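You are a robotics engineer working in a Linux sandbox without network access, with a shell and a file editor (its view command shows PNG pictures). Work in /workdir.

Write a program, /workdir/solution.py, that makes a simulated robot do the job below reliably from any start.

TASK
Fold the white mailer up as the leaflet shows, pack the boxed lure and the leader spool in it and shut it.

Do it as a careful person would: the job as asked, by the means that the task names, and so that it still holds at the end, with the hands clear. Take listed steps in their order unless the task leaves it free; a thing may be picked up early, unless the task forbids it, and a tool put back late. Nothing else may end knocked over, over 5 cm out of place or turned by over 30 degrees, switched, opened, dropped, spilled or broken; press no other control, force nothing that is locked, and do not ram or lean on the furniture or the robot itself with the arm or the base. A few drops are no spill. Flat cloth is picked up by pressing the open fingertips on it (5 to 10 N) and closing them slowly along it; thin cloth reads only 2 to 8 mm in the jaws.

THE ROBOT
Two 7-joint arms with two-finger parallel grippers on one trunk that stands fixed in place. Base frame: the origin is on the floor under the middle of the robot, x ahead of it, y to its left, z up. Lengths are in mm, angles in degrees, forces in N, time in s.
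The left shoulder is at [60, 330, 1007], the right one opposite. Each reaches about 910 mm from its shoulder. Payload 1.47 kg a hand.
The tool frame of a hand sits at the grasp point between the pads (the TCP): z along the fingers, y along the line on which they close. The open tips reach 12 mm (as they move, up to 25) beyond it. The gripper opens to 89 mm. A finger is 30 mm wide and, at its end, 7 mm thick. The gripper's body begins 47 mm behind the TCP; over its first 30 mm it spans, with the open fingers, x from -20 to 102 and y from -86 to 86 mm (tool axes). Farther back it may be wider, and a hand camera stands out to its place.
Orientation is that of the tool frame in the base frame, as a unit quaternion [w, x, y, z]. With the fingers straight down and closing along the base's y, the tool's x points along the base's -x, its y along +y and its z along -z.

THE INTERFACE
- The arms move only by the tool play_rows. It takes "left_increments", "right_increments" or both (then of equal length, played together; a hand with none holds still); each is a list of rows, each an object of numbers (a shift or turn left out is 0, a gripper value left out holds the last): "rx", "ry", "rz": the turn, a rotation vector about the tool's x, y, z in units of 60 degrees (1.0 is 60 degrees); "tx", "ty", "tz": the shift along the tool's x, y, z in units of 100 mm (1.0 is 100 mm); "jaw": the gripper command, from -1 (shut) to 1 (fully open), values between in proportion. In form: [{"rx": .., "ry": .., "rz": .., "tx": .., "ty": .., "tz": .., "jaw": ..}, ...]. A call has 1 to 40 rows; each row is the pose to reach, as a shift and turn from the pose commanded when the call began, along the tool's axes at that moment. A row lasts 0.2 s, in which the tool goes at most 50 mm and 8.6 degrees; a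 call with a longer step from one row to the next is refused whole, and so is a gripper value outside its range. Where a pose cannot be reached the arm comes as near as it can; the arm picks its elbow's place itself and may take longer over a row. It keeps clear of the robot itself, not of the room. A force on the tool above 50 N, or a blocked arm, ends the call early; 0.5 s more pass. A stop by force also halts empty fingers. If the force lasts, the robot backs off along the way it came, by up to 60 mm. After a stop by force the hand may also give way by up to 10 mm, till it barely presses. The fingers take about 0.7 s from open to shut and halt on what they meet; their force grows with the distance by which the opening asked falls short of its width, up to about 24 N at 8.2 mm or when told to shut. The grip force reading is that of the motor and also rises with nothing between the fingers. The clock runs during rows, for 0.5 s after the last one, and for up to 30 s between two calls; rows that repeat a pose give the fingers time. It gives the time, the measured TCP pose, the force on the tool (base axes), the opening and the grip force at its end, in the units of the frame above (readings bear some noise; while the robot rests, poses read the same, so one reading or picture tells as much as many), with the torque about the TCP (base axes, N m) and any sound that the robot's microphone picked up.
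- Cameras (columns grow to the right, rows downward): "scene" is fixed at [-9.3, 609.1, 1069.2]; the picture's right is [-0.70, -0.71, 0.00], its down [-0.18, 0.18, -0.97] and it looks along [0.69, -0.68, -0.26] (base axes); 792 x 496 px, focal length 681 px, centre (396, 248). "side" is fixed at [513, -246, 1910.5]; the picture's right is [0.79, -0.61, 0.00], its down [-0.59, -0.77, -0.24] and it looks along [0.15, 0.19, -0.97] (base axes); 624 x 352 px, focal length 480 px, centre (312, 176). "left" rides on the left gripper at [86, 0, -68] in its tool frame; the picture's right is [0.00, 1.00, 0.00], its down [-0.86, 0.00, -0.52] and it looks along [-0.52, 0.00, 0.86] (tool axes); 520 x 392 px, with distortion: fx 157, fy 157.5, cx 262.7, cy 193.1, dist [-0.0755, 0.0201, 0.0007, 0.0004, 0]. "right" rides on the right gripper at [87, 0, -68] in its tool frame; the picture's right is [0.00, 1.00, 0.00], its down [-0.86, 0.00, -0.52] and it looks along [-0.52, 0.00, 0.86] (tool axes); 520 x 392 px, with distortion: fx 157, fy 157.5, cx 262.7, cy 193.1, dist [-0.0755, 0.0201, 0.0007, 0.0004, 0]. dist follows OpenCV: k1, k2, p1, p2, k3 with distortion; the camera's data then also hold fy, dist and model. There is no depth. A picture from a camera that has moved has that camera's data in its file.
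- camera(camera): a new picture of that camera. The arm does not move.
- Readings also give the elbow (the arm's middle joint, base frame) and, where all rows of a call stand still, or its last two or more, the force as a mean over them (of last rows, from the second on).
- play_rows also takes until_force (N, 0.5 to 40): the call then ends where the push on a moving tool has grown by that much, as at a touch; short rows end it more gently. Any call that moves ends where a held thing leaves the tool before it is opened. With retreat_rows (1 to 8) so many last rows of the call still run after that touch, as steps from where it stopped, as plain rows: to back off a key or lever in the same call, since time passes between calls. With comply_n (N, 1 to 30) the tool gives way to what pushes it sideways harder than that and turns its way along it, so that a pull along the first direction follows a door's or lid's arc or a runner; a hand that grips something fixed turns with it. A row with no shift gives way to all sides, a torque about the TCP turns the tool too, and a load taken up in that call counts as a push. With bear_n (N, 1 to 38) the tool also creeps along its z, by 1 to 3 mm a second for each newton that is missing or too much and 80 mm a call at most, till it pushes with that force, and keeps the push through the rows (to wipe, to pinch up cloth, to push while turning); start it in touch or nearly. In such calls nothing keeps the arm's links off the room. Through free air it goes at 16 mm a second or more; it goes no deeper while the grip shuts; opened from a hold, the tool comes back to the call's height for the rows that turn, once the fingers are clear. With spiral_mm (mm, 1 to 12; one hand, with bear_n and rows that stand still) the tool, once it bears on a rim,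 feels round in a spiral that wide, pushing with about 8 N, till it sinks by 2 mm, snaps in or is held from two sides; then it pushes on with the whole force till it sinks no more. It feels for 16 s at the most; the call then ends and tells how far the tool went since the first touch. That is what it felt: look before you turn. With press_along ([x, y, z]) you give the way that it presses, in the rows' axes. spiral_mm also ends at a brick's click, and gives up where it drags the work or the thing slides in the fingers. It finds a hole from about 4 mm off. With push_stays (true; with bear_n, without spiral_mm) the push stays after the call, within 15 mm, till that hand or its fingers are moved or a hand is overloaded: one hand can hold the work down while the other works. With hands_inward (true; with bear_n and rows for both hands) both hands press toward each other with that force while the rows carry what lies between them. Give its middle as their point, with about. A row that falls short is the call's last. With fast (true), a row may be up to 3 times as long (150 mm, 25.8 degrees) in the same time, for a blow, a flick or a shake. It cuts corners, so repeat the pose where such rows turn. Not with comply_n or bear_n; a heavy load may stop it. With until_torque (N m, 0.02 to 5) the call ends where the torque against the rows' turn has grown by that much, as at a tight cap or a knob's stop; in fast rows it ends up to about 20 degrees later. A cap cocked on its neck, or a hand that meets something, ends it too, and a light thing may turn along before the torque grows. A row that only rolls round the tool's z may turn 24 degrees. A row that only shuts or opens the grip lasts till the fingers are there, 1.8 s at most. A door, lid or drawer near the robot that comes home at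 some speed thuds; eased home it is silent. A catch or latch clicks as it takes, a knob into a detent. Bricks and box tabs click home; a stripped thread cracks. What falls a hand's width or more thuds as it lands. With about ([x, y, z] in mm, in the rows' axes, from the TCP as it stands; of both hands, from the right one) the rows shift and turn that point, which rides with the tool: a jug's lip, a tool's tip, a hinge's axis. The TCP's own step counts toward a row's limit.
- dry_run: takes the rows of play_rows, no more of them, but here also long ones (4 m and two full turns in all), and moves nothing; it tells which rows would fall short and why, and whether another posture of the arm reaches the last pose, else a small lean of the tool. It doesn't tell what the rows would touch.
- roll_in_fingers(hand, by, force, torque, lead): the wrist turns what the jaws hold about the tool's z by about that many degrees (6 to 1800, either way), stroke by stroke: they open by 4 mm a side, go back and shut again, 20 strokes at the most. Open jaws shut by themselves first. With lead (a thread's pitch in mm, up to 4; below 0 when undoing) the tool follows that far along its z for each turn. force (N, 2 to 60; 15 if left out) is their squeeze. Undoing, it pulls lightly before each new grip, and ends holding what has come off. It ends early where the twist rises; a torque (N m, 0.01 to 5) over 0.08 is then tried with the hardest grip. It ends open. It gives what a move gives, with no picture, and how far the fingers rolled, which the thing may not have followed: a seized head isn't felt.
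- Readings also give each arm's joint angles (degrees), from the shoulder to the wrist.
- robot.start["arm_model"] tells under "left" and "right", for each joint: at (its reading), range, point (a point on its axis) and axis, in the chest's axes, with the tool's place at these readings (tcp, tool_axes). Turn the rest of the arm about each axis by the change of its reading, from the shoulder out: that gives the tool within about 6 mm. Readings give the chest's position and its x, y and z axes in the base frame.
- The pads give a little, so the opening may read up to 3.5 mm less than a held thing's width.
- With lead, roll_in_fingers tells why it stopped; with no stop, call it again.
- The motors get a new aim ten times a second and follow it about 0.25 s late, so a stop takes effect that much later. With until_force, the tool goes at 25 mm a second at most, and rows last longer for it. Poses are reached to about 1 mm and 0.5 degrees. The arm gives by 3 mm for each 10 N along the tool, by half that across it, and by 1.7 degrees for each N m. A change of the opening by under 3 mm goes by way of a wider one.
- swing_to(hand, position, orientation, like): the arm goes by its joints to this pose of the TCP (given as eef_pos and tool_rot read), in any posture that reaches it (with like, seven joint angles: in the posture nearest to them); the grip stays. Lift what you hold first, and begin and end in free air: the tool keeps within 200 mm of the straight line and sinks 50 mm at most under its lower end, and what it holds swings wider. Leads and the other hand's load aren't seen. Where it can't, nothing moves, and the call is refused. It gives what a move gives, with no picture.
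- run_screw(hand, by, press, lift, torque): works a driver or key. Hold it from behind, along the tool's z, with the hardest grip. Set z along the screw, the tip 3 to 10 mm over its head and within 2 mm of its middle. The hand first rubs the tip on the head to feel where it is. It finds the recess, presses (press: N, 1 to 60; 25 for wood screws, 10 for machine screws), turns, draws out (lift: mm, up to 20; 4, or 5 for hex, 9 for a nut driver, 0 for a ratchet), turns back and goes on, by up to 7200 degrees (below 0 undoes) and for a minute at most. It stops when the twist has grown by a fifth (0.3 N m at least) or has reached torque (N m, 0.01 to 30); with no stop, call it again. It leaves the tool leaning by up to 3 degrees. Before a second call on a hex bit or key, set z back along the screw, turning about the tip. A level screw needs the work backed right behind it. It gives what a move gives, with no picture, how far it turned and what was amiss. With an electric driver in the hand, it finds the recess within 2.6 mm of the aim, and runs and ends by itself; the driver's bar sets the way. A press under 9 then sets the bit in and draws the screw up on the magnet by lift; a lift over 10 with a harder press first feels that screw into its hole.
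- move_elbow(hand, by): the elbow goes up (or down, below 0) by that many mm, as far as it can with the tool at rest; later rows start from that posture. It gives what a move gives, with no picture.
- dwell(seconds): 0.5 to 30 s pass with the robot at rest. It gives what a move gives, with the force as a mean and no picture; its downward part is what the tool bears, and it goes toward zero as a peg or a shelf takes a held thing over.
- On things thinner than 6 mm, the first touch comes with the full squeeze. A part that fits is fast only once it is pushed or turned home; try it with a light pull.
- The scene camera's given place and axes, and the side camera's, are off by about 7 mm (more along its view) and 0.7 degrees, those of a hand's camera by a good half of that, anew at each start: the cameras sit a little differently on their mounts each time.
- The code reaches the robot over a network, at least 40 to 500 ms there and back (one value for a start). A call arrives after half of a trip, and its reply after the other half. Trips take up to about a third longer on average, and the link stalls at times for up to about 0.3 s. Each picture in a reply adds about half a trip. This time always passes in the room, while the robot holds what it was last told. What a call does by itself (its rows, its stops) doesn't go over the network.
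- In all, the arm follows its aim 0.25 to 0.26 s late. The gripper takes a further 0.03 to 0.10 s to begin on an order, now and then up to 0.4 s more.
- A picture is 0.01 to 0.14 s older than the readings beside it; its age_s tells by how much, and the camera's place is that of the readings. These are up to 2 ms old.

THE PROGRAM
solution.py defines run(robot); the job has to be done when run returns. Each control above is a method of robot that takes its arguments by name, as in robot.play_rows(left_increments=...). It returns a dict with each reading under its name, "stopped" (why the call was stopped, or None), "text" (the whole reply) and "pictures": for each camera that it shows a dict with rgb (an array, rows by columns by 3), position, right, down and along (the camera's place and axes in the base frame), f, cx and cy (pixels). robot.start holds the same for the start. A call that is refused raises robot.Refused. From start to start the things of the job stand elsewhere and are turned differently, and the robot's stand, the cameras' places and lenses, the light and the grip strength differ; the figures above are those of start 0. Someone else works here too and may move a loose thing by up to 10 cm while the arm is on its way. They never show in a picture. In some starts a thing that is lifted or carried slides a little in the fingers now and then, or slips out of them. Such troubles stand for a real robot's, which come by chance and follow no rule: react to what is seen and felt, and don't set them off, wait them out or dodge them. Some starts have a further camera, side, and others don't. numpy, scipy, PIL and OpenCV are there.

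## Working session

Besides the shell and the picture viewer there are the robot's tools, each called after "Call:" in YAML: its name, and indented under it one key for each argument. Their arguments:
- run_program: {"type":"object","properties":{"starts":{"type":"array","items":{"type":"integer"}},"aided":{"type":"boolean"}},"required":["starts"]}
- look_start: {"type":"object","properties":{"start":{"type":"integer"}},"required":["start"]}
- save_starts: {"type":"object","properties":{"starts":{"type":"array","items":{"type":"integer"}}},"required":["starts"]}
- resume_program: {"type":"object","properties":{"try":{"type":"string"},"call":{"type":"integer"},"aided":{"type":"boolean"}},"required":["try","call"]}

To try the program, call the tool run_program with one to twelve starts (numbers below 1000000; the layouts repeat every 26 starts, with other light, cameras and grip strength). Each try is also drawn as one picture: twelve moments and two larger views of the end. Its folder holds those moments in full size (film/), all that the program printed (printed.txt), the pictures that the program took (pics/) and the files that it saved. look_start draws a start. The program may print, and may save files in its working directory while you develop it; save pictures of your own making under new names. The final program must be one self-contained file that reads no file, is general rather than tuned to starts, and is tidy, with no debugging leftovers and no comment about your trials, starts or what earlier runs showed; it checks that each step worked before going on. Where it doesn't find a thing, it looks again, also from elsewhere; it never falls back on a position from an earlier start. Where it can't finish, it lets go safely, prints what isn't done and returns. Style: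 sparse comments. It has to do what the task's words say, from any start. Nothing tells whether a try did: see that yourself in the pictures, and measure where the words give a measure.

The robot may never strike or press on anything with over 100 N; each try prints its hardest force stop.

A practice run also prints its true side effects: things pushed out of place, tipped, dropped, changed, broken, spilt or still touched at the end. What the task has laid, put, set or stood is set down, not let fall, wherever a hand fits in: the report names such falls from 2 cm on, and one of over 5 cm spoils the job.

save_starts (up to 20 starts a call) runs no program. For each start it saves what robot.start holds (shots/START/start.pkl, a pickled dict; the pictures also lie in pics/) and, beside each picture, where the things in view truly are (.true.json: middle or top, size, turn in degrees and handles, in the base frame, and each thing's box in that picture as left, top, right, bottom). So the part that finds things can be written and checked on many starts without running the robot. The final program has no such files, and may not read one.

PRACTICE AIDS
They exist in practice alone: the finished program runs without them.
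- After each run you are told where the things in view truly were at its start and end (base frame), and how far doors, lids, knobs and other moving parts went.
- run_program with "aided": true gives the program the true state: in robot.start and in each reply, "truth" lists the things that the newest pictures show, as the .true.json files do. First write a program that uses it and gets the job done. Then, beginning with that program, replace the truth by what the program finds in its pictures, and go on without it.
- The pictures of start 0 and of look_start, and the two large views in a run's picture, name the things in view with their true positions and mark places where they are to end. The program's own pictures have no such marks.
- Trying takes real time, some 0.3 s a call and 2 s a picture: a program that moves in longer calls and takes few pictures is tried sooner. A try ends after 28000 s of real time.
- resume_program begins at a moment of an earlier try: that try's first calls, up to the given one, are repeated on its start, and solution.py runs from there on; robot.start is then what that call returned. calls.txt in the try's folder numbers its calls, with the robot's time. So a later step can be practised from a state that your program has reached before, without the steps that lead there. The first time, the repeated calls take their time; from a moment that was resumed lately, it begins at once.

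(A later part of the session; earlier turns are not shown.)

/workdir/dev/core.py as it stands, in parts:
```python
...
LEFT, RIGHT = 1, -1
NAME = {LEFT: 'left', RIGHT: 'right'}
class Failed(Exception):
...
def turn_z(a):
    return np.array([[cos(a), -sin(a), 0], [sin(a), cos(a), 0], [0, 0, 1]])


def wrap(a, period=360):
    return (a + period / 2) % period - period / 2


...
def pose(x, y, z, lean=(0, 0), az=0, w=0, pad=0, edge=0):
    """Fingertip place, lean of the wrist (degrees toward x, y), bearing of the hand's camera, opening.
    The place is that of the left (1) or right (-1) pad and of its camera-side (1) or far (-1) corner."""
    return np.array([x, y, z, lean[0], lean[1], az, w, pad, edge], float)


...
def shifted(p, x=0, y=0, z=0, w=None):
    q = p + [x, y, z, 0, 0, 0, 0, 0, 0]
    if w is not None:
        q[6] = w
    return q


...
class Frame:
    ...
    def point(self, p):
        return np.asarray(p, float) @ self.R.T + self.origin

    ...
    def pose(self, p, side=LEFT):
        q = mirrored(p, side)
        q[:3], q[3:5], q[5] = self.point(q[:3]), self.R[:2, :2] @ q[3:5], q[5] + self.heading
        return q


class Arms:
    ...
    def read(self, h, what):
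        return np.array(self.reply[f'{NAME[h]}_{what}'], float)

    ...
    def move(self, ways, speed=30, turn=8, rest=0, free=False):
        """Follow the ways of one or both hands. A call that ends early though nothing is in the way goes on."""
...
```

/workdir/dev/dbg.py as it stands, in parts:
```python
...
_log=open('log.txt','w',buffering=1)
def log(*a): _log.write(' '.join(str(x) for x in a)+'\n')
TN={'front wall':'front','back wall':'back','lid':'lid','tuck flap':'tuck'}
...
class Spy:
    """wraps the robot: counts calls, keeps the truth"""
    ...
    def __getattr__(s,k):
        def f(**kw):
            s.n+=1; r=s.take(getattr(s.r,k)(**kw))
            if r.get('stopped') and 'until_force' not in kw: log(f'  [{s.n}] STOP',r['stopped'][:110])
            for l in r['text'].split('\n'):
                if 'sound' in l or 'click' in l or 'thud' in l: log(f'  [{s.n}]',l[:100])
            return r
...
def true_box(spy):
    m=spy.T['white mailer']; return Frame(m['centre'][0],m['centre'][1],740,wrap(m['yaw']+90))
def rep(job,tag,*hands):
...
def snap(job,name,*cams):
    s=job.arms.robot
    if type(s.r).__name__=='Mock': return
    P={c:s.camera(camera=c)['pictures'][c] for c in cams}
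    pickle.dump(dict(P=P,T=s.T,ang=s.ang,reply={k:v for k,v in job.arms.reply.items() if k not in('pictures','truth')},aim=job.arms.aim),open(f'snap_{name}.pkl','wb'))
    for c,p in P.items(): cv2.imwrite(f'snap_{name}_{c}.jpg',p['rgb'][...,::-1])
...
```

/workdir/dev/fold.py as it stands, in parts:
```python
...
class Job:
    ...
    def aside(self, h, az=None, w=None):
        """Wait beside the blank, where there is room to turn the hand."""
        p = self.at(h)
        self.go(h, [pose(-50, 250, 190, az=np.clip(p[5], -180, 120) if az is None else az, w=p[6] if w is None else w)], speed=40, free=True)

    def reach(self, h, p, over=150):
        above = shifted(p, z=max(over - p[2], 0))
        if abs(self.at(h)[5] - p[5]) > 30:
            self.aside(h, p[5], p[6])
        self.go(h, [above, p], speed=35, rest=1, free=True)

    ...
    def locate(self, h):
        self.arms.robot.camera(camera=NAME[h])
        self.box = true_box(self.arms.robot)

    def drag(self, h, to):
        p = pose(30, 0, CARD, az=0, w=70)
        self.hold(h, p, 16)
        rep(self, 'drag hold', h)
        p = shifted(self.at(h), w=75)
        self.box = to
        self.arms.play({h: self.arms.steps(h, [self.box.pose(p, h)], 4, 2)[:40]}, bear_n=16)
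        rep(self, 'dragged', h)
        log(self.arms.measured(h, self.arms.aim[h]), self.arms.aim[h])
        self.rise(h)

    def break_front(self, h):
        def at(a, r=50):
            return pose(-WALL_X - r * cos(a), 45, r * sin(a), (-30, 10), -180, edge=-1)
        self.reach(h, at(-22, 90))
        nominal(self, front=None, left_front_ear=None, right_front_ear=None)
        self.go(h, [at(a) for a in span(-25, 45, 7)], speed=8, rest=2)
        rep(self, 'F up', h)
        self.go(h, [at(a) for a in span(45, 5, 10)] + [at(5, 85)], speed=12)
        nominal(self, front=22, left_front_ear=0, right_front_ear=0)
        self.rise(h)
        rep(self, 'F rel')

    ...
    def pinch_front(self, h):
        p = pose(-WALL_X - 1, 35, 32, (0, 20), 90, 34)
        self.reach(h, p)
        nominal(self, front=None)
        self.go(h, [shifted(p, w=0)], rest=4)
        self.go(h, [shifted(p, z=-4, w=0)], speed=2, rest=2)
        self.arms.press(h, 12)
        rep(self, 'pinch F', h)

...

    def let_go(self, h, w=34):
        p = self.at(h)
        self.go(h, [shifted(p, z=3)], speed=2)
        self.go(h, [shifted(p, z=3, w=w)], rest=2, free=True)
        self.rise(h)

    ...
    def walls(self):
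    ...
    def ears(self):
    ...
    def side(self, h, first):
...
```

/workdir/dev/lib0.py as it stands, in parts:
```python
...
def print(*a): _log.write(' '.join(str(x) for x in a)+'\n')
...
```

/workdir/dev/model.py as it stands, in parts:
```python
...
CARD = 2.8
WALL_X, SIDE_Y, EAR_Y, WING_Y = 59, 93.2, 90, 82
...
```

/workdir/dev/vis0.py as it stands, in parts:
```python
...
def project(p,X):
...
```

```bash
cd /workdir; python3 - <<'E'
import cv2,numpy as np,json
a=cv2.imread('runs/025_start22/film/11_133s.png'); b=cv2.imread('runs/025_start22/pics/000_side.png'); c=cv2.imread('runs/025_start22/pics/000_right.png'); d=cv2.imread('runs/025_start22/pics/060_left.png')
print(a.shape,b.shape)
H=392
r=lambda x:cv2.resize(x,(int(x.shape[1]*H/x.shape[0]),H))
top=np.hstack([r(a),r(b)]); bot=np.hstack([r(c),r(d)]); bot=np.pad(bot,((0,0),(0,top.shape[1]-bot.shape[1]),(0,0)))
im=np.vstack([top,bot]); cv2.imwrite('pics/a.png',np.clip(im*1.5,0,255).astype(np.uint8))
import pickle
s=pickle.load(open('shots/22/start.pkl','rb')); m=s['arm_model']['right']
for k,v in m.items(): print(k,np.round(v,1).tolist())
E
```

```text
(400, 640, 3) (352, 624, 3)
at [-58.5, -38.0, 16.7, 145.7, 10.8, 71.4, 131.3]
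range [[-175.0, 175.0], [-116.0, 118.0], [-175.0, 175.0], [-3.0, 181.0], [-175.0, 175.0], [-95.0, 178.0], [-175.0, 175.0]]
point [[60.0, -330.0, 0.0], [60.0, -330.0, 0.0], [-34.2, -176.2, 231.0], [-0.6, -202.2, 261.9], [240.6, -454.6, 224.8], [240.6, -454.6, 224.8], [290.8, -511.7, 127.8]]
axis [[0.0, 0.0, 1.0], [0.9, 0.5, 0.0], [-0.3, 0.5, 0.8], [0.7, 0.7, -0.2], [0.6, -0.7, -0.3], [0.8, 0.7, 0.0], [-0.0, 0.0, -1.0]]Traceback (most recent call last):
  File "<stdin>", line 10, in <module>
    return _wrapfunc(a, 'round', decimals=decimals, out=out)
    return _wrapit(obj, method, *args, **kwds)
    result = getattr(arr, method)(*args, **kwds)
numpy._core._exceptions._UFuncOutputCastingError: Cannot cast ufunc 'multiply' output from dtype('float64') to dtype('bool') with casting rule 'same_kind'
```

View /workdir/pics/a.png

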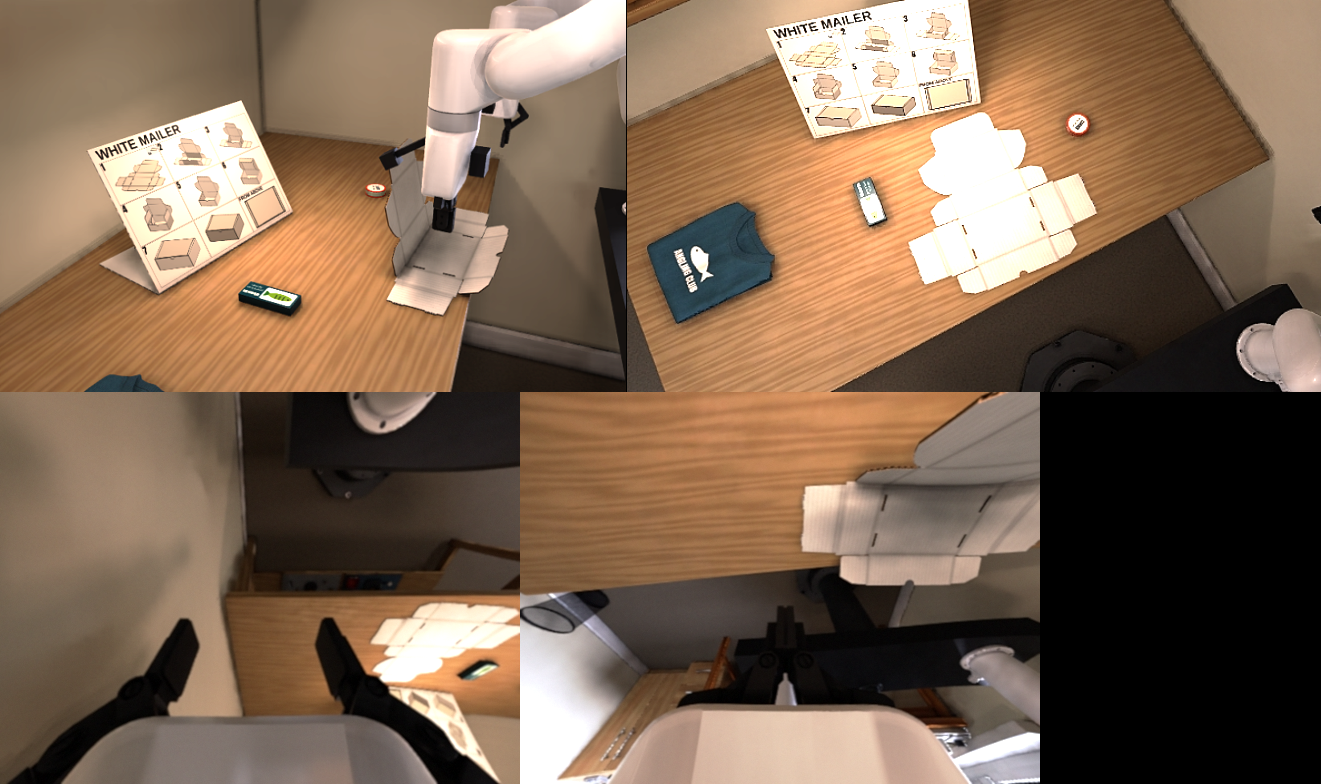

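```bash
cd /workdir; python3 - <<'E'
import cv2,numpy as np,pickle,sys
sys.path.insert(0,'dev'); from vis0 import project
T=[]
for i in range(26):
    s=pickle.load(open(f'shots/{i}/start.pkl','rb')); p=s['pictures']['side']
    y,x=np.meshgrid(np.arange(900,-900,-5.),np.arange(1150,300,-5.))
    uv=project(p,np.stack([x,y,x*0+740],-1)).astype(np.float32)
    im=cv2.remap(p['rgb'],uv[...,0],uv[...,1],cv2.INTER_LINEAR)[...,::-1].copy()
    for yy in (600,-600): cv2.line(im,(int((900-yy)/5),0),(int((900-yy)/5),170),(0,255,0))
    cv2.putText(im,str(i),(3,14),0,.5,(0,255,255)); T.append(im)
T+=[T[0]*0]*2
cv2.imwrite('pics/a.png',np.vstack([np.hstack(T[i:i+4]) for i in range(0,28,4)]))
E
```

```text
(no output)
```

View /workdir/pics/a.png

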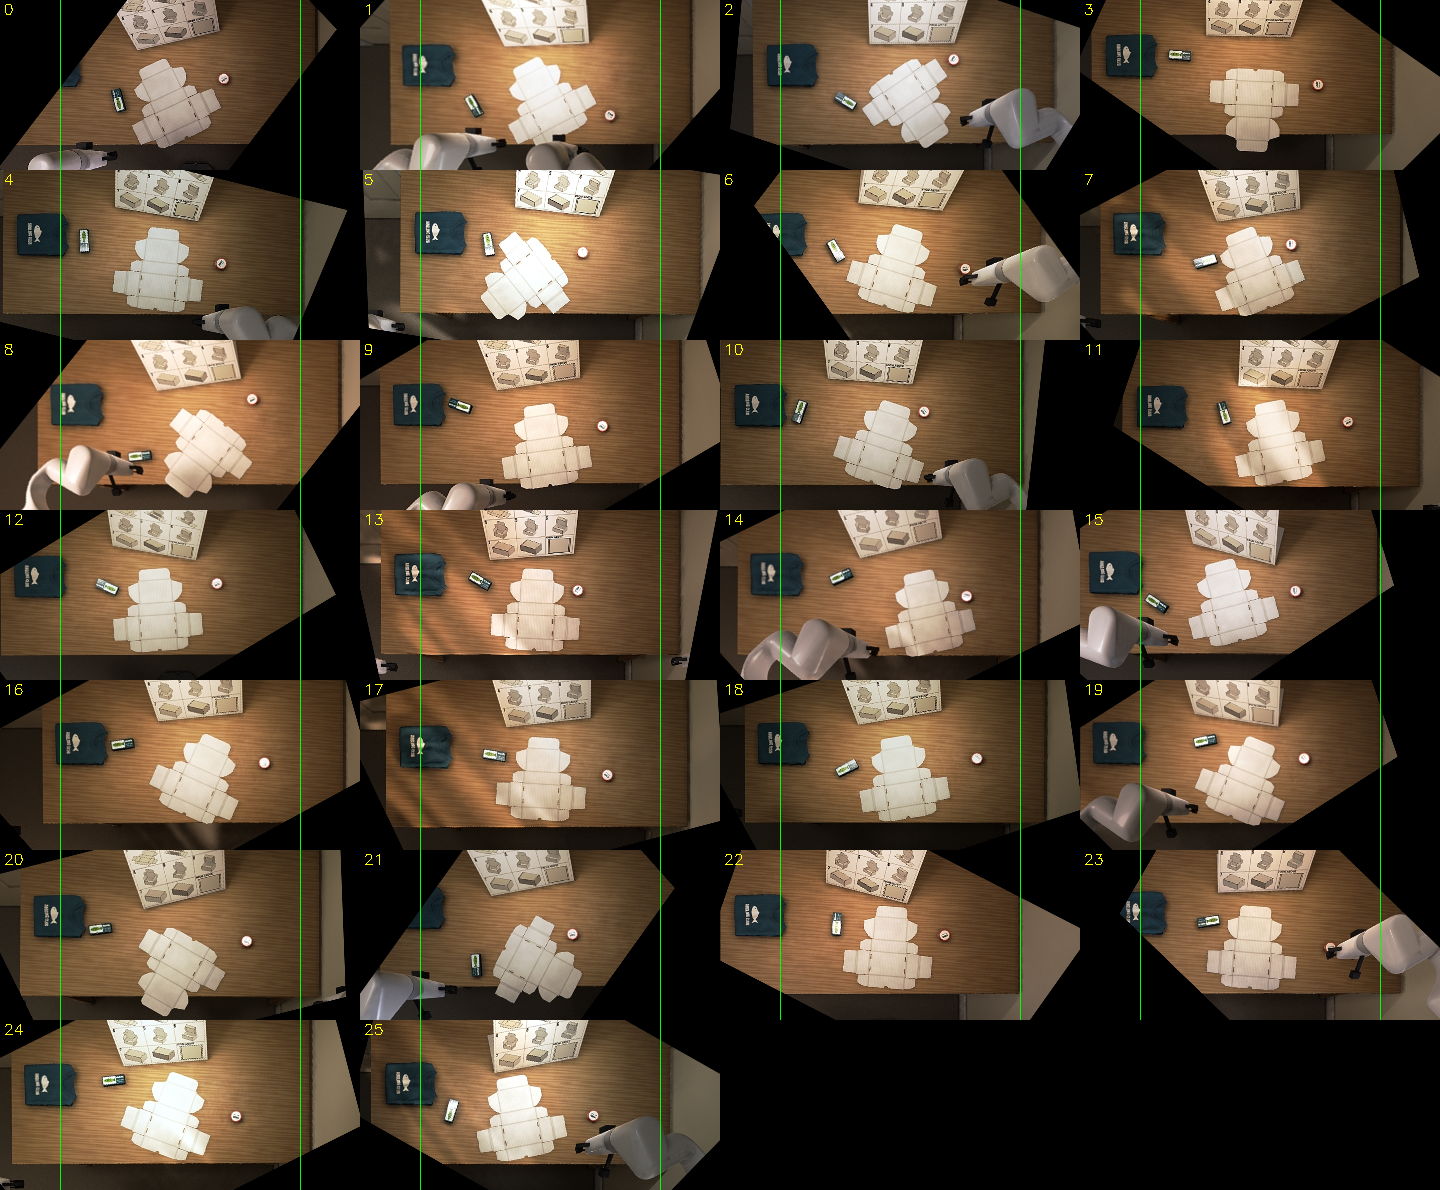

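```bash
cd /workdir/dev; python3 - <<'E'
s=open('fold.py').read()
a=s.index("    def drag(self"); b=s.index("    def break_front")
s=s[:a]+'''    def slide(self, centre, turn):
        """Both hands press on the flat blank and move it: its middle to that place, turned by so much."""
        start = self.box.point([15, 0, CARD])
        def at(h, f, z):
            a = turn * (f - .5)
            c = start + f * (np.r_[centre, start[2]] - start) + turn_z(a) @ [0, 112 * h, z]
            return pose(*c, turn_z(a)[:2, :2] @ [-10, 0], a, edge=-1)
        arms = self.arms
        arms.move({h: [at(h, 0, 110), at(h, 0, 10)] for h in NAME}, speed=35, rest=1, free=True)
        arms.move({h: [at(h, 0, -3)] for h in NAME}, speed=5, rest=2)
        rep(self, 'slide hold', LEFT, RIGHT)
        arms.move({h: [at(h, f, -3) for f in np.linspace(0, 1, 9)[1:]] for h in NAME}, speed=10, rest=2)
        rep(self, 'slid', LEFT, RIGHT)
        arms.move({h: [at(h, 1, 10), at(h, 1, 110)] for h in NAME}, free=True)

    def square_up(self, to):
        for _ in range(6):
            turn = wrap(to.heading - self.box.heading)
            if abs(turn) < 2.5 and np.linalg.norm(to.origin - self.box.origin) < 8:
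                return
            if abs(turn) > 40:
                self.slide([570, -40], np.clip(turn, -75, 75))
            else:
                self.slide(to.point([15, 0, 0])[:2], turn)
            self.locate(LEFT)
            rep(self, 'squared')
        raise Failed('the blank could not be squared up')

'''+s[b:]
s=s.replace("""        p = pose(-WALL_X - 1, 35, 32, (0, 20), 90, 34)
        self.reach(h, p)
""","""        p = pose(-WALL_X - 1, 35, 32, (0, 20), 90, 52)
        self.reach(h, shifted(p, x=-9))
""")
s=s.replace("az=np.clip(p[5], -180, 120) if az is None else az,","az=np.clip(p[5] if az is None else az, -160, 120),")
s=s.replace("def let_go(self, h, w=34):","def let_go(self, h, w=46):")
open('fold.py','w').write(s)
s=open('dbg.py').read()
s=s.replace("""            if r.get('stopped') and""","""            if 'left_elbow' in r and k!='camera': _el.write(f"{s.n} "+' | '.join(f"e{np.int32(r[h+'_elbow'])} t{np.int32(r[h+'_eef_pos'])} j{np.int32(r[h+'_joint angles'])}" for h in('left','right'))+'\\n')
            if r.get('stopped') and""")
s=s.replace("def log(","_el=open('elbow.txt','w',buffering=1)\ndef log(")
open('dbg.py','w').write(s)
E
cat > r1.py <<'E'
def run(robot):
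    job=Job(Spy(robot)); job.box=true_box(job.arms.robot)
    try:
        job.arms.move({h:[pose(420,250*h,1000,az=-90*h),pose(470,200*h,950)] for h in NAME},speed=40,free=True)
        job.square_up(Frame(495,0,740,0)); job.aside(RIGHT)
        job.walls(); snap(job,'walls','scene')
        job.ears(); snap(job,'ears','scene')
        job.side(RIGHT,True); job.side(LEFT,False)
    except Failed as e: log('FAILED',e)
E
./mk fold.py r1.py
```

```text
(no output)
```

Call:
run_program:
  starts: [23,13,20,16]
  aided: true

```text
start 23: the program ran to its end; ended at 389 s after 177 calls; force stops 0; side effects: none; picture: runs/026_start23/film.png
truly, at the start (base frame, mm): white mailer middle [572.0, 48.0, 741.0], turned -94.0 degrees; boxed lure middle [781.0, 262.0, 749.0], turned 99.0 degrees; white mailer inside top [576.0, 47.0, 743.0], turned -94.0 degrees; leader spool middle [652.0, -338.0, 748.0], turned 86.0 degrees; white mailer right inner wall middle [557.0, -143.0, 741.0], turned to 0.0 degrees (shut 90.0, open 0.0); white mailer right wall top middle [559.0, -110.0, 741.0], turned to 0.0 degrees (shut 90.0, open 0.0); white mailer right outer wall middle [562.0, -76.0, 741.0], turned to -0.0 degrees (shut 90.0, open 0.0); white mailer right back ear middle [651.0, -75.0, 741.0], turned to 0.0 degrees (shut 90.0, open 0.0); white mailer right front ear middle [475.0, -61.0, 741.0], turned to -0.0 degrees (shut 90.0, open 0.0); white mailer right lid wing middle [741.0, -70.0, 741.0], turned to 0.0 degrees (shut 90.0, open 0.0); white mailer back wall middle [661.0, 41.0, 741.0], turned to -0.0 degrees (shut 90.0, open 0.0); white mailer front wall middle [483.0, 55.0, 741.0], turned to 0.0 degrees (shut 90.0, open 0.0); white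 mailer lid middle [749.0, 34.0, 741.0], turned to -0.0 degrees (shut 90.0, open 0.0)
truly, at the end (base frame, mm): white mailer middle [500.0, 7.0, 741.0], turned -91.0 degrees; boxed lure middle [781.0, 262.0, 749.0], turned 99.0 degrees; white mailer inside top [504.0, 7.0, 743.0], turned -91.0 degrees; leader spool middle [652.0, -338.0, 748.0], turned 86.0 degrees; white mailer left lid wing middle [607.0, 110.0, 852.0], turned to 1.1 degrees (shut 90.0, open 0.0); white mailer right lid wing middle [604.0, -100.0, 851.0], turned to 0.0 degrees (shut 90.0, open 0.0); white mailer right front ear middle [456.0, -88.0, 777.0], turned to 77.9 degrees (shut 90.0, open 0.0); white mailer left front ear middle [460.0, 103.0, 777.0], turned to 78.4 degrees (shut 90.0, open 0.0); white mailer left back ear middle [550.0, 106.0, 778.0], turned to 66.2 degrees (shut 90.0, open 0.0); white mailer right back ear middle [546.0, -92.0, 778.0], turned to 71.3 degrees (shut 90.0, open 0.0); white mailer right inner wall middle [497.0, -155.0, 781.0], turned to 76.9 degrees (shut 90.0, open 0.0); white mailer lid middle [605.0, 5.0, 850.0], turned to 0.1 degrees (shut 90.0, open 0.0); white mailer right outer wall middle [498.0, -117.0, 746.0], turned to 8.2 degrees (shut 90.0, open 0.0); white mailer tuck flap middle [638.0, 4.0, 928.0], turned to -0.0 degrees (shut 90.0, open 0.0); white mailer front wall middle [433.0, 8.0, 771.0], turned to 74.4 degrees (shut 90.0, open 0.0); white mailer right wall top middle [497.0, -150.0, 751.0], turned to 1.4 degrees (shut 90.0, open 0.0)
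truly, parts that move: white mailer right inner wall turns from 90 (shut) to 0 (open) degrees: 0 at the start, 0 to 148.1 on the way, 76.9 at the end; white mailer right wall top turns from 90 (shut) to 0 (open) degrees: 0 at the start, -1.2 to 8.5 on the way, 1.4 at the end; white mailer right outer wall turns from 90 (shut) to 0 (open) degrees: -0 at the start, -0 to 52 on the way, 8.2 at the end; white mailer right back ear turns from 90 (shut) to 0 (open) degrees: 0 at the start, -9.2 to 137.3 on the way, 71.3 at the end; white mailer right front ear turns from 90 (shut) to 0 (open) degrees: -0 at the start, -18.4 to 149.2 on the way, 77.9 at the end; white mailer right lid wing turns from 90 (shut) to 0 (open) degrees: 0 at the start, 0 to 0 on the way, 0 at the end; white mailer back wall turns from 90 (shut) to 0 (open) degrees: -0 at the start, -0 to 141.6 on the way, 66.9 at the end; white mailer front wall turns from 90 (shut) to 0 (open) degrees: 0 at the start, 0 to 143.6 on the way, 74.4 at the end

start 13: the program ran to its end; ended at 81 s after 37 calls; force stops 0; side effects: mailer is still touched; picture: runs/026_start13/film.png
truly, at the start (base frame, mm): white mailer middle [567.0, 23.0, 741.0], turned -93.0 degrees; boxed lure middle [791.0, 298.0, 749.0], turned -120.0 degrees; white mailer inside top [571.0, 23.0, 743.0], turned -93.0 degrees; leader spool middle [745.0, -188.0, 748.0], turned -41.0 degrees
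truly, at the end (base frame, mm): white mailer middle [501.0, 1.0, 741.0], turned -92.0 degrees; boxed lure middle [791.0, 298.0, 749.0], turned -120.0 degrees; white mailer inside top [505.0, 1.0, 743.0], turned -92.0 degrees; leader spool middle [745.0, -188.0, 748.0], turned -41.0 degrees; white mailer front wall middle [414.0, 4.0, 752.0], turned to 20.8 degrees (shut 90.0, open 0.0); white mailer back wall middle [591.0, -1.0, 741.0], turned to -0.0 degrees (shut 90.0, open 0.0); white mailer right outer wall middle [498.0, -123.0, 742.0], turned to 0.0 degrees (shut 90.0, open 0.0); white mailer right front ear middle [411.0, -112.0, 752.0], turned to 0.0 degrees (shut 90.0, open 0.0); white mailer right back ear middle [586.0, -117.0, 742.0], turned to 0.0 degrees (shut 90.0, open 0.0); white mailer right wall top middle [497.0, -156.0, 742.0], turned to 0.2 degrees (shut 90.0, open 0.0); white mailer left outer wall middle [505.0, 125.0, 741.0], turned to 0.0 degrees (shut 90.0, open 0.0); white mailer left front ear middle [418.0, 120.0, 752.0], turned to 0.0 degrees (shut 90.0, open 0.0); white mailer left back ear middle [593.0, 115.0, 742.0], turned to 0.0 degrees (shut 90.0, open 0.0); white mailer right inner wall middle [496.0, -190.0, 742.0], turned to 0.0 degrees (shut 90.0, open 0.0); white mailer left wall top middle [506.0, 159.0, 742.0], turned to 0.2 degrees (shut 90.0, open 0.0); white mailer lid middle [678.0, -4.0, 742.0], turned to -0.0 degrees (shut 90.0, open 0.0)
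truly, parts that move: white mailer left front ear turns from 90 (shut) to 0 (open) degrees: -0 at the start, -0 to -0 on the way, 0 at the end; white mailer right inner wall turns from 90 (shut) to 0 (open) degrees: 0 at the start, 0 to 0 on the way, 0 at the end; white mailer left inner wall turns from 90 (shut) to 0 (open) degrees: 0 at the start, 0 to 0 on the way, 0 at the end; white mailer right front ear turns from 90 (shut) to 0 (open) degrees: -0 at the start, -0 to -0 on the way, 0 at the end; white mailer left wall top turns from 90 (shut) to 0 (open) degrees: 0 at the start, 0 to 0.2 on the way, 0.2 at the end; white mailer right wall top turns from 90 (shut) to 0 (open) degrees: 0 at the start, 0 to 0.2 on the way, 0.2 at the end; white mailer left outer wall turns from 90 (shut) to 0 (open) degrees: -0 at the start, -0 to -0 on the way, 0 at the end; white mailer right outer wall turns from 90 (shut) to 0 (open) degrees: -0 at the start, -0 to -0 on the way, 0 at the end

start 20: the program ran to its end; ended at 89 s after 32 calls; force stops 0; side effects: none; picture: runs/026_start20/film.png
truly, at the start (base frame, mm): white mailer middle [611.0, -12.0, 741.0], turned 61.0 degrees; boxed lure middle [760.0, 393.0, 749.0], turned -82.0 degrees; white mailer inside top [608.0, -10.0, 743.0], turned 61.0 degrees; leader spool middle [702.0, -333.0, 748.0], turned 72.0 degrees
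truly, at the end (base frame, mm): white mailer middle [517.0, -21.0, 742.0], turned -77.0 degrees; boxed lure middle [760.0, 393.0, 749.0], turned -82.0 degrees; white mailer inside top [521.0, -20.0, 743.0], turned -77.0 degrees; leader spool middle [702.0, -333.0, 748.0], turned 72.0 degrees; white mailer left back ear middle [578.0, 111.0, 742.0], turned to 0.0 degrees (shut 90.0, open 0.0); white mailer left outer wall middle [490.0, 100.0, 742.0], turned to -0.0 degrees (shut 90.0, open 0.0); white mailer right outer wall middle [544.0, -142.0, 742.0], turned to 0.0 degrees (shut 90.0, open 0.0); white mailer right front ear middle [457.0, -154.0, 742.0], turned to 0.1 degrees (shut 90.0, open 0.0); white mailer left wall top middle [483.0, 133.0, 742.0], turned to 0.2 degrees (shut 90.0, open 0.0); white mailer right wall top middle [552.0, -175.0, 742.0], turned to 0.0 degrees (shut 90.0, open 0.0); white mailer left inner wall middle [476.0, 165.0, 742.0], turned to -0.0 degrees (shut 90.0, open 0.0); white mailer front wall middle [430.0, -41.0, 742.0], turned to 0.0 degrees (shut 90.0, open 0.0); white mailer right inner wall middle [559.0, -208.0, 742.0], turned to 0.0 degrees (shut 90.0, open 0.0); white mailer back wall middle [605.0, -2.0, 742.0], turned to -0.0 degrees (shut 90.0, open 0.0); white mailer right back ear middle [629.0, -115.0, 742.0], turned to 0.3 degrees (shut 90.0, open 0.0); white mailer left lid wing middle [669.0, 120.0, 742.0], turned to 0.3 degrees (shut 90.0, open 0.0)
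truly, parts that move: white mailer right lid wing turns from 90 (shut) to 0 (open) degrees: 0 at the start, 0 to 0.2 on the way, 0.2 at the end; white mailer left inner wall turns from 90 (shut) to 0 (open) degrees: 0 at the start, 0 to 0 on the way, -0 at the end; white mailer left wall top turns from 90 (shut) to 0 (open) degrees: 0 at the start, 0 to 0.2 on the way, 0.2 at the end; white mailer tuck flap turns from 90 (shut) to 0 (open) degrees: -0 at the start, -0 to -0 on the way, 0 at the end; white mailer left outer wall turns from 90 (shut) to 0 (open) degrees: -0 at the start, -0 to -0 on the way, -0 at the end; white mailer lid turns from 90 (shut) to 0 (open) degrees: -0 at the start, -0 to 0.1 on the way, 0 at the end; white mailer left back ear turns from 90 (shut) to 0 (open) degrees: 0 at the start, 0 to 0.3 on the way, 0 at the end; white mailer right back ear turns from 90 (shut) to 0 (open) degrees: 0 at the start, 0 to 0.3 on the way, 0.3 at the end

start 16: the program ran to its end; ended at 441 s after 178 calls; force stops 0; side effects: none; picture: runs/026_start16/film.png
truly, at the start (base frame, mm): white mailer middle [580.0, -58.0, 741.0], turned -114.0 degrees; boxed lure middle [816.0, 292.0, 749.0], turned -82.0 degrees; white mailer inside top [584.0, -60.0, 743.0], turned -114.0 degrees; leader spool middle [720.0, -406.0, 748.0], turned 177.0 degrees
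truly, at the end (base frame, mm): white mailer middle [491.0, -1.0, 741.0], turned -100.0 degrees; boxed lure middle [816.0, 292.0, 749.0], turned -82.0 degrees; white mailer inside top [495.0, -1.0, 743.0], turned -100.0 degrees; leader spool middle [720.0, -406.0, 748.0], turned 177.0 degrees; white mailer right lid wing middle [558.0, -118.0, 858.0], turned to 0.0 degrees (shut 90.0, open 0.0); white mailer left lid wing middle [591.0, 88.0, 858.0], turned to 6.3 degrees (shut 90.0, open 0.0); white mailer right inner wall middle [472.0, -113.0, 812.0], turned to 79.1 degrees (shut 90.0, open 0.0); white mailer tuck flap middle [589.0, -18.0, 940.0], turned to -0.7 degrees (shut 90.0, open 0.0); white mailer lid middle [576.0, -15.0, 857.0], turned to 7.8 degrees (shut 90.0, open 0.0); white mailer right wall top middle [468.0, -134.0, 790.0], turned to 12.4 degrees (shut 90.0, open 0.0); white mailer right back ear middle [518.0, -105.0, 777.0], turned to 72.4 degrees (shut 90.0, open 0.0); white mailer left front ear middle [466.0, 101.0, 776.0], turned to 76.0 degrees (shut 90.0, open 0.0); white mailer left back ear middle [553.0, 91.0, 776.0], turned to 64.2 degrees (shut 90.0, open 0.0); white mailer right front ear middle [434.0, -88.0, 776.0], turned to 76.9 degrees (shut 90.0, open 0.0); white mailer right outer wall middle [472.0, -113.0, 764.0], turned to 48.3 degrees (shut 90.0, open 0.0); white mailer left outer wall middle [512.0, 121.0, 742.0], turned to 0.3 degrees (shut 90.0, open 0.0)
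truly, parts that move: white mailer right inner wall turns from 90 (shut) to 0 (open) degrees: 0 at the start, 0 to 147.7 on the way, 79.1 at the end; white mailer right wall top turns from 90 (shut) to 0 (open) degrees: 0 at the start, -0.7 to 27.9 on the way, 12.4 at the end; white mailer right front ear turns from 90 (shut) to 0 (open) degrees: -0 at the start, -16.8 to 145.9 on the way, 76.9 at the end; white mailer right outer wall turns from 90 (shut) to 0 (open) degrees: -0 at the start, -0.1 to 90.8 on the way, 48.3 at the end; white mailer right back ear turns from 90 (shut) to 0 (open) degrees: 0 at the start, -13.2 to 135.4 on the way, 72.4 at the end; white mailer left front ear turns from 90 (shut) to 0 (open) degrees: -0 at the start, -16.8 to 143.7 on the way, 76 at the end; white mailer front wall turns from 90 (shut) to 0 (open) degrees: 0 at the start, 0 to 142.9 on the way, 75 at the end; white mailer left inner wall turns from 90 (shut) to 0 (open) degrees: 0 at the start, 0 to 0.3 on the way, 0.2 at the end
```

```bash
cd /workdir; for d in runs/026*; do echo $d; grep -v -E "ear (rel|145)|inner (push|twist)|\] (hold|B (push|twist|35|68|flip 135)|F up)" $d/log.txt | cut -c1-170; done
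```

```text
runs/026_start13
[4] slide hold: lF[ 0.1 -0.1  4.4] w0 rF[-2.7 -1.4  7.1] w0 M[567, 23, 741, -3, 0]
[5] slid: lF[2.  1.2 5. ] w0 rF[ 1.8 -0.3  8.2] w0 M[531, 12, 741, -4, 0]
[7] squared:
[9] slide hold: lF[-0.3  0.8  5.3] w0 rF[-1.5 -0.3  3.8] w0
[10] slid: lF[2.3 2.  6.3] w0 rF[1.7 0.4 5.8] w0 M[508, 3, 741, -1, 0]
[12] squared:
[14] slide hold: lF[ 0.4 -0.3  0.8] w0 rF[-1.8 -1.2  5.3] w0
[15] slid: lF[ 0.2 -0.2  0.2] w0 rF[1.9 0.5 4.7] w0 M[503, 2, 741, -2, 0]
[17] squared:
[19] slide hold: lF[-2.3  1.8  8. ] w0 rF[-2.  -0.9  7.1] w0
[20] slid: lF[2.9 1.2 5.2] w0 rF[1.6 0.4 8.7] w0
[22] squared: M[500, 1, 742, -1, 0]
[36] F rel: F=21
FAILED left hand out of reach, approached as far as the arm can: row 32 (row 32: joint 6, 7 at its end (1 is at the shoulder); short by 5.0 mm and 7.0 degrees)
runs/026_start16
[4] slide hold: lF[-1.5  1.5  4.3] w0 rF[-0.6 -0.   4.3] w0 M[580, -58, 741, -24, 0]
[5] slid: lF[ 4.  -0.1  7.3] w0 rF[0.  0.9 4.8] w0 M[537, -18, 741, -13, 0]
[7] squared:
[9] slide hold: lF[-2.4  1.   6.4] w0 rF[-1.2 -0.4  3.3] w0
[10] slid: lF[2.5 0.  6. ] w0 rF[ 1.4 -1.   4.8] w0 M[508, -2, 741, -5, 0]
[12] squared:
[14] slide hold: lF[-1.1  0.9  5.2] w0 rF[-1.8 -0.8  4.2] w0
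[15] slid: lF[2.5 0.9 5.2] w0 rF[ 1.3 -0.9  3.6] w0 M[502, -2, 741, -2, 0]
[17] squared:
[31] F rel: F=21
[39] B rel: B=22 lw=7 L=8
[49] B flip 156: lF[ 0.1  6.3 22.8] w0 rbe=-13 B=144 lbe=-13 L=10
[52] B rel: rbe=-5 B=78 lbe=-5
[64] F flip 150: lF[-7.6  3.6 10.4] w0 rfe=-17 lfe=-17 F=143 M[502, -1, 741, -2, 0]
[66] F rel: rfe=-5 lfe=-5 F=74
[75] pinch F: rF[-1.6 -1.5 10.3] w3 F=90 B=73
[99] pinch F: lF[-2.3  0.9 11.2] w3 B=72 M[502, -1, 741, -2, 0]
[123] pinch F: lF[-1.2  0.1 10.2] w3 B=72 M[504, -2, 742, -2, 0]
[128] inner up: rF[-4.6 -4.6 10.4] w68 ri=72 rt=4
[133] inner flip: rF[-1.3 -2.   2.7] w0 ri=148 rt=8 rbe=74 M[504, -1, 741, -2, 0]
[135] inner rel: ri=78 rt=1 rbe=71
[139] pinch inner: rF[-0.4  0.1  0.5] w3 ri=88
[140] outer up: rF[ 0.8 -2.1  0.1] w3 ri=64 rfe=86 ro=50
[143] outer rel: ri=75 rfe=80 ro=20
[152] pinch ears: lF[ 0.2 -0.9  2.5] w3 rfe=77 lfe=84 F=74 B=70 lbe=78 M[503, -2, 741, -6, 0]
[153] ears down: lF[-2.9  1.5 13.3] w3
[154] ears down: lF[-8.5  5.9 27.5] w3
[155] ears held: lF[-0.8  0.4 15.7] w3
[158] side 60: rF[ 0.2 -2.1 -0.3] w89 rt=-0 rfe=79 ro=60 rbe=77 lbe=77
[159] side 90: rF[-0.  -1.4 -0.3] w89 rfe=89 ro=88 rbe=89 lfe=82
[160] grip (52, 35, 62): rF[-0.1 -1.2 -0.5] w62
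[161] grip (48, 15, 48): rF[ 0.1 -1.4  0.1] w48 ri=102 rt=3
[162] grip (34, 0, 44): rF[-4.3 -2.1 12.8] w46 ri=116 rt=11 rfe=92 ro=91 rbe=91 F=75
[163] grip (24, 0, 30): rF[-8.1 -0.4 26.2] w43 ri=114 rt=16 rfe=90 rbe=90 B=72 lbe=75
[164] grip (22, 0, 20): rF[-5.   7.5 22.9] w43 rt=19 lfe=80
[165] grip (22, 0, 14): rF[-2.3 10.2 19.2] w43 lbe=73 M[503, -4, 741, -6, 0]
[166] grip (22, 0, 9): rF[-1.8  9.7 18.4] w42 rt=21 lfe=77 F=77 M[503, -7, 741, -6, 0]
[167] grip (22, 0, 0): rF[-1.1 10.5 17.3] w41 lfe=74 F=79 B=73 lbe=68 M[502, -10, 741, -6, 0]
[169] snap: rF[-1.1 10.5 17.3] w41 rt=23
[170] down: rF[-5.1 -1.2 26.1] w39 rt=26
[172] side rel: ri=79 rt=28 lfe=79 F=81 lbe=66 L=8 M[492, -4, 741, -10, 0]
[175] all rel: rt=12 rfe=77 ro=48 rbe=72 lfe=76 F=75 M[491, -1, 741, -10, 0]
FAILED right outer=48.3
runs/026_start20
[4] slide hold: lF[ 0.6 -0.   4.1] w0 rF[0.8 0.9 2.9] w0 M[611, -12, 742, 150, 0]
[5] slid: lF[0.9 0.2 5.5] w0 rF[-2.7 -0.8  5.9] w0 M[610, -48, 741, 118, 0]
[7] squared:
[9] slide hold: lF[1.3 1.  3.7] w0 rF[-0.9  1.   3.2] w0
[10] slid: lF[0.1 0.6 2.8] w0 rF[-1.6 -1.4  4. ] w0 M[592, -56, 741, 92, 0]
[12] squared:
[14] slide hold: lF[1.8 0.9 4.5] w0 rF[-0.8  0.6  2.9] w0
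[15] slid: lF[1.2 1.2 7. ] w0 rF[-2.4 -3.   6.4] w0 M[597, -64, 742, 68, 0]
[17] squared:
[19] slide hold: lF[0.6 1.6 3.6] w0 rF[-1.3  0.6  4.1] w0
[20] slid: lF[0.1 1.4 5. ] w0 rF[-0.4 -2.3  5.9] w0 M[583, -61, 741, 39, 0]
[22] squared:
[24] slide hold: lF[-0.2  2.9  6.3] w0 rF[-1.8 -0.3  5.4] w0
[25] slid: lF[0.4 1.4 6.6] w0 rF[ 1.  -3.3  6.9] w0 M[535, -39, 741, 21, 0]
[27] squared:
[29] slide hold: lF[0.3 1.3 3.9] w0 rF[-0.1 -0.1  2.9] w0
[30] slid: lF[-0.2  1.1  3.1] w0 rF[ 1.1 -1.1  3.1] w0 M[517, -21, 741, 13, 0]
[32] squared:
FAILED the blank could not be squared up
runs/026_start23
[4] slide hold: lF[-1.4  0.2  3.9] w0 rF[-1.4 -1.4  5.3] w0 M[572, 48, 741, -4, 0]
[5] slid: lF[1.9 2.2 6.4] w0 rF[1.4 0.4 5.6] w0 M[518, 11, 741, -2, 0]
[7] squared:
[9] slide hold: lF[-0.5  1.6  4. ] w0 rF[-1.6 -1.   4.3] w0
[10] slid: lF[2.1 1.7 5.9] w0 rF[1.6 0.5 4.3] w0 M[502, 2, 741, -1, 0]
[12] squared:
[26] F rel: F=21
[34] B rel: B=25 L=0 lw=1
[44] B flip 156: lF[ 3.2  2.3 14.6] w0 rbe=-9 B=142 L=2 lbe=-9
[47] B rel: rbe=-1 B=74 lbe=-1
[59] F flip 150: lF[-9.2  5.5 10.6] w0 rfe=-18 F=144 lfe=-18
[61] F rel: rfe=-6 F=74 lfe=-6
[70] pinch F: rF[-2.4 -0.7 11.3] w3 B=71 F=90
[94] pinch F: lF[-2.4  2.4 12.3] w3 B=69
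[118] pinch F: lF[-2.8  1.9 12.6] w3
[123] inner up: rF[ 0.5 -1.6  2.8] w67 ri=68 rt=8 ro=4
[128] inner flip: rF[-0.6 -1.7  1.8] w0 ri=148 ro=-0 rbe=74
[130] inner rel: ri=77 rt=1 rbe=72
[134] pinch inner: rF[ 0.8 -2.5  0.1] w3 ri=88 M[500, 2, 741, 0, 0]
[135] outer up: rF[ 0.6 -0.9 -1.4] w3 ri=63 ro=52 rfe=87
[138] outer rel: ri=74 ro=22 rfe=82 B=68
[147] pinch ears: lF[ 0.  -0.6  0.9] w3 rfe=78 F=74 lfe=87 M[501, 6, 741, -2, 0]
[148] ears down: lF[ 1.2 -0.1  7. ] w3 F=78
[149] ears down: lF[ 3.  -0.6  7.6] w3 F=85
[150] ears down: lF[3.8 0.  9.2] w3 F=90
[151] ears down: lF[ 3.5  0.8 15.2] w3 F=92
[152] ears down: lF[-0.7  5.6 28.1] w3
[154] ears held: lF[ 3.1 -1.2 15.2] w3
[157] side 60: rF[ 0.5 -0.5  0.7] w89 ri=134 rt=6 ro=0
[158] side 90: rF[-0.2 -4.5  0.5] w89 ri=105 rfe=83
[159] grip (52, 35, 62): rF[ 0.4 -3.7  1.4] w63 ri=77 rt=1 rfe=85 M[500, 8, 741, -1, 0]
[160] grip (48, 15, 48): rF[-0.6 -4.6  2.2] w49
[161] grip (34, 0, 44): rF[ 0.3 -4.9  2.3] w46
[162] grip (24, 0, 30): rF[ 0.  -0.9  0.7] w30 ro=8 rfe=88 lfe=89
[163] grip (22, 0, 20): rF[ 0.  0. -0.] w20
[164] grip (22, 0, 14): rF[-0.4 -0.1 -0. ] w14
[165] grip (22, 0, 9): rF[ 0.1  0.  -0.1] w10
[166] grip (22, 0, 0): rF[ 1.3  4.9 -0.1] w3
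[168] snap: rF[ 1.3  4.9 -0.1] w3
[169] down: rF[-4.5 -8.2 10.5] w2
[171] side rel:
[174] all rel: rfe=78 F=74 lfe=78 lbe=66
FAILED right outer=8.2
```

```bash
cd /workdir; sed -n '1p;18,37p' runs/026_start13/elbow.txt | tr -s ' ' | cut -d'|' -f1; echo; python3 - <<'E'
import re
prev=[None,None]
for l in open('/workdir/runs/026_start16/elbow.txt'):
    n,r=l.split(' ',1)
    for i,s in enumerate(r.split('|')):
        v=list(map(int,re.findall(r'-?\d+',s)))
        if prev[i] is None or max(abs(a-b) for a,b in zip(v[6:],prev[i][6:]))>38: print(n,'LR'[i],v[:3],v[3:6],v[6:]); prev[i]=v
E
```

```text
1 e[ 54 387 1299] t[ 444 225 1001] j[ 53 -17 -34 126 -10 69 -20] 
21 e[ 127 259 1292] t[516 113 879] j[ 70 10 -44 126 3 37 25] 
23 e[ 125 259 1289] t[516 113 879] j[ 70 10 -44 126 3 37 25] 
24 e[ 70 398 1294] t[457 250 956] j[ 65 -18 -50 130 -15 62 25] 
25 e[ 73 400 1298] t[457 250 956] j[ 65 -18 -50 130 -15 62 25] 
26 e[ 72 399 1293] t[457 250 955] j[ 65 -18 -50 130 -15 62 25] 
27 e[ 72 399 1293] t[457 250 956] j[ 65 -18 -50 130 -15 62 25] 
28 e[ 72 399 1293] t[457 250 956] j[ 65 -18 -50 130 -15 62 25] 
29 e[ 72 399 1293] t[457 250 956] j[ 65 -18 -50 130 -15 62 25] 
30 e[ 72 399 1293] t[457 250 956] j[ 65 -18 -50 130 -15 62 25] 
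32 e[ 119 516 1231] t[453 252 951] j[ 93 -44 -68 129 -42 75 -115] 
33 e[ 110 192 1266] t[328 54 720] j[ 80 20 -31 143 -141 10 12] 
34 e[ 95 204 1277] t[381 50 787] j[ 94 18 -55 137 -134 -4 -1] 
35 e[ 88 216 1284] t[333 51 761] j[ 95 15 -50 145 -129 4 -3] 
36 e[ -51 175 1232] t[335 47 902] j[ 140 43 -110 138 -121 -37 -7] 
37 e[ 173 72 1112] t[427 209 940] j[ 76 72 -109 119 -108 -94 175] 

1 L [40, 333, 1303] [444, 224, 998] [13, -14, 1, 126, 0, 68, -30]
1 R [42, -350, 1302] [445, -225, 999] [27, -14, -11, 126, -3, 68, -27]
2 L [72, 320, 1302] [469, 199, 974] [10, -7, 6, 124, 1, 63, 16]
2 R [72, -330, 1302] [470, -199, 974] [24, -7, -6, 123, -1, 63, 18]
3 L [268, 245, 1202] [627, 45, 780] [20, 39, 7, 96, -12, 35, 23]
4 R [223, -255, 1246] [580, -175, 769] [26, 26, -8, 120, -2, 24, 33]
18 R [41, -339, 1305] [441, -250, 954] [15, -14, -3, 134, 0, 60, 10]
19 L [57, 343, 1302] [459, 251, 955] [24, -11, -12, 130, -2, 60, 15]
20 R [42, -324, 1305] [442, -250, 952] [4, -14, 6, 134, 1, 60, 102]
21 R [223, -267, 1250] [495, -19, 773] [15, 25, 17, 123, 24, 23, 100]
27 L [64, 361, 1302] [460, 251, 953] [41, -11, -28, 130, -6, 60, -145]
28 L [211, 295, 1259] [334, 51, 720] [-2, 23, 44, 148, -125, 30, -23]
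31 L [-9, 364, 1294] [334, 54, 903] [35, -24, 12, 162, -33, 16, -104]
32 L [52, 304, 1298] [459, 248, 948] [-17, -11, 27, 131, 6, 59, 112]
33 L [340, 268, 1090] [702, 89, 773] [7, 64, 26, 52, -22, 70, 134]
36 L [292, 387, 1189] [657, 93, 853] [-23, 45, 48, 95, -7, 41, 123]
47 L [350, 338, 1081] [738, 94, 830] [-10, 69, 55, 52, -33, 68, 24]
48 L [263, 410, 1207] [508, 35, 828] [-34, 43, 66, 119, -34, 37, 47]
52 L [97, 466, 1271] [456, 249, 954] [-94, 30, 115, 129, -30, 67, 34]
55 R [43, -340, 1301] [444, -251, 951] [18, -13, -6, 134, -1, 59, -145]
57 R [213, -240, 1244] [516, -46, 767] [29, 26, 3, 119, -14, 26, -134]
62 L [172, 566, 1153] [454, 248, 955] [-75, 64, 112, 126, -56, 91, -104]
63 L [266, 437, 1193] [325, 49, 761] [-39, 49, 82, 155, -115, 56, -49]
69 L [157, 554, 1175] [455, 250, 954] [-78, 58, 111, 127, -52, 86, -107]
71 R [38, -334, 1305] [442, -250, 952] [12, -14, 0, 134, 0, 59, 103]
77 L [73, 391, 1297] [460, 249, 954] [-116, 16, 131, 130, -14, 62, 111]
78 L [264, 224, 1190] [595, 197, 777] [-144, -43, 136, 105, 75, 73, 41]
80 L [156, 185, 1246] [521, 76, 779] [-112, -27, 140, 130, 116, 27, 15]
83 L [136, 281, 1288] [548, 181, 910] [-119, -10, 122, 126, 59, 51, 52]
89 L [89, 361, 1301] [460, 177, 914] [-115, 9, 131, 134, 9, 48, 97]
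95 L [131, 220, 1273] [430, 43, 788] [-110, -17, 144, 133, 55, 33, 75]
101 R [258, -314, 1228] [581, -205, 775] [6, 31, -6, 112, 59, 52, 48]
103 R [199, -254, 1257] [520, -82, 778] [27, 22, 2, 126, 129, 11, -5]
104 R [213, -299, 1261] [541, -157, 780] [10, 21, 2, 128, 76, 31, 36]
107 R [133, -298, 1292] [409, -131, 783] [15, 5, 11, 147, 32, 22, 89]
124 R [48, -358, 1304] [444, -250, 951] [30, -14, -18, 134, -5, 59, -142]
127 R [166, -254, 1276] [489, -186, 771] [45, 15, -26, 151, -6, -11, -149]
130 R [84, -422, 1287] [489, -187, 912] [77, -21, -60, 145, -51, 27, -121]
131 R [51, -363, 1303] [443, -249, 954] [34, -15, -20, 133, -6, 60, 109]
132 R [181, -286, 1274] [493, -272, 791] [33, 16, -35, 133, 51, 46, 50]
137 R [63, -407, 1292] [445, -250, 953] [62, -20, -46, 133, -16, 62, -132]
138 R [159, -223, 1266] [498, -165, 795] [60, 20, -40, 127, 21, 38, -173]
148 L [72, 389, 1301] [461, 250, 953] [-118, 16, 133, 130, -13, 61, 110]
150 L [156, 543, 1190] [462, 249, 952] [-78, 54, 109, 126, -50, 83, -110]
151 L [287, 449, 1152] [504, 93, 789] [-38, 57, 76, 118, -69, 62, -109]
157 R [181, -575, 1125] [481, -152, 815] [105, -62, -107, 142, -11, 18, -175]
161 R [210, -374, 1261] [487, -78, 816] [146, -25, -120, 134, -33, 21, -123]
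```

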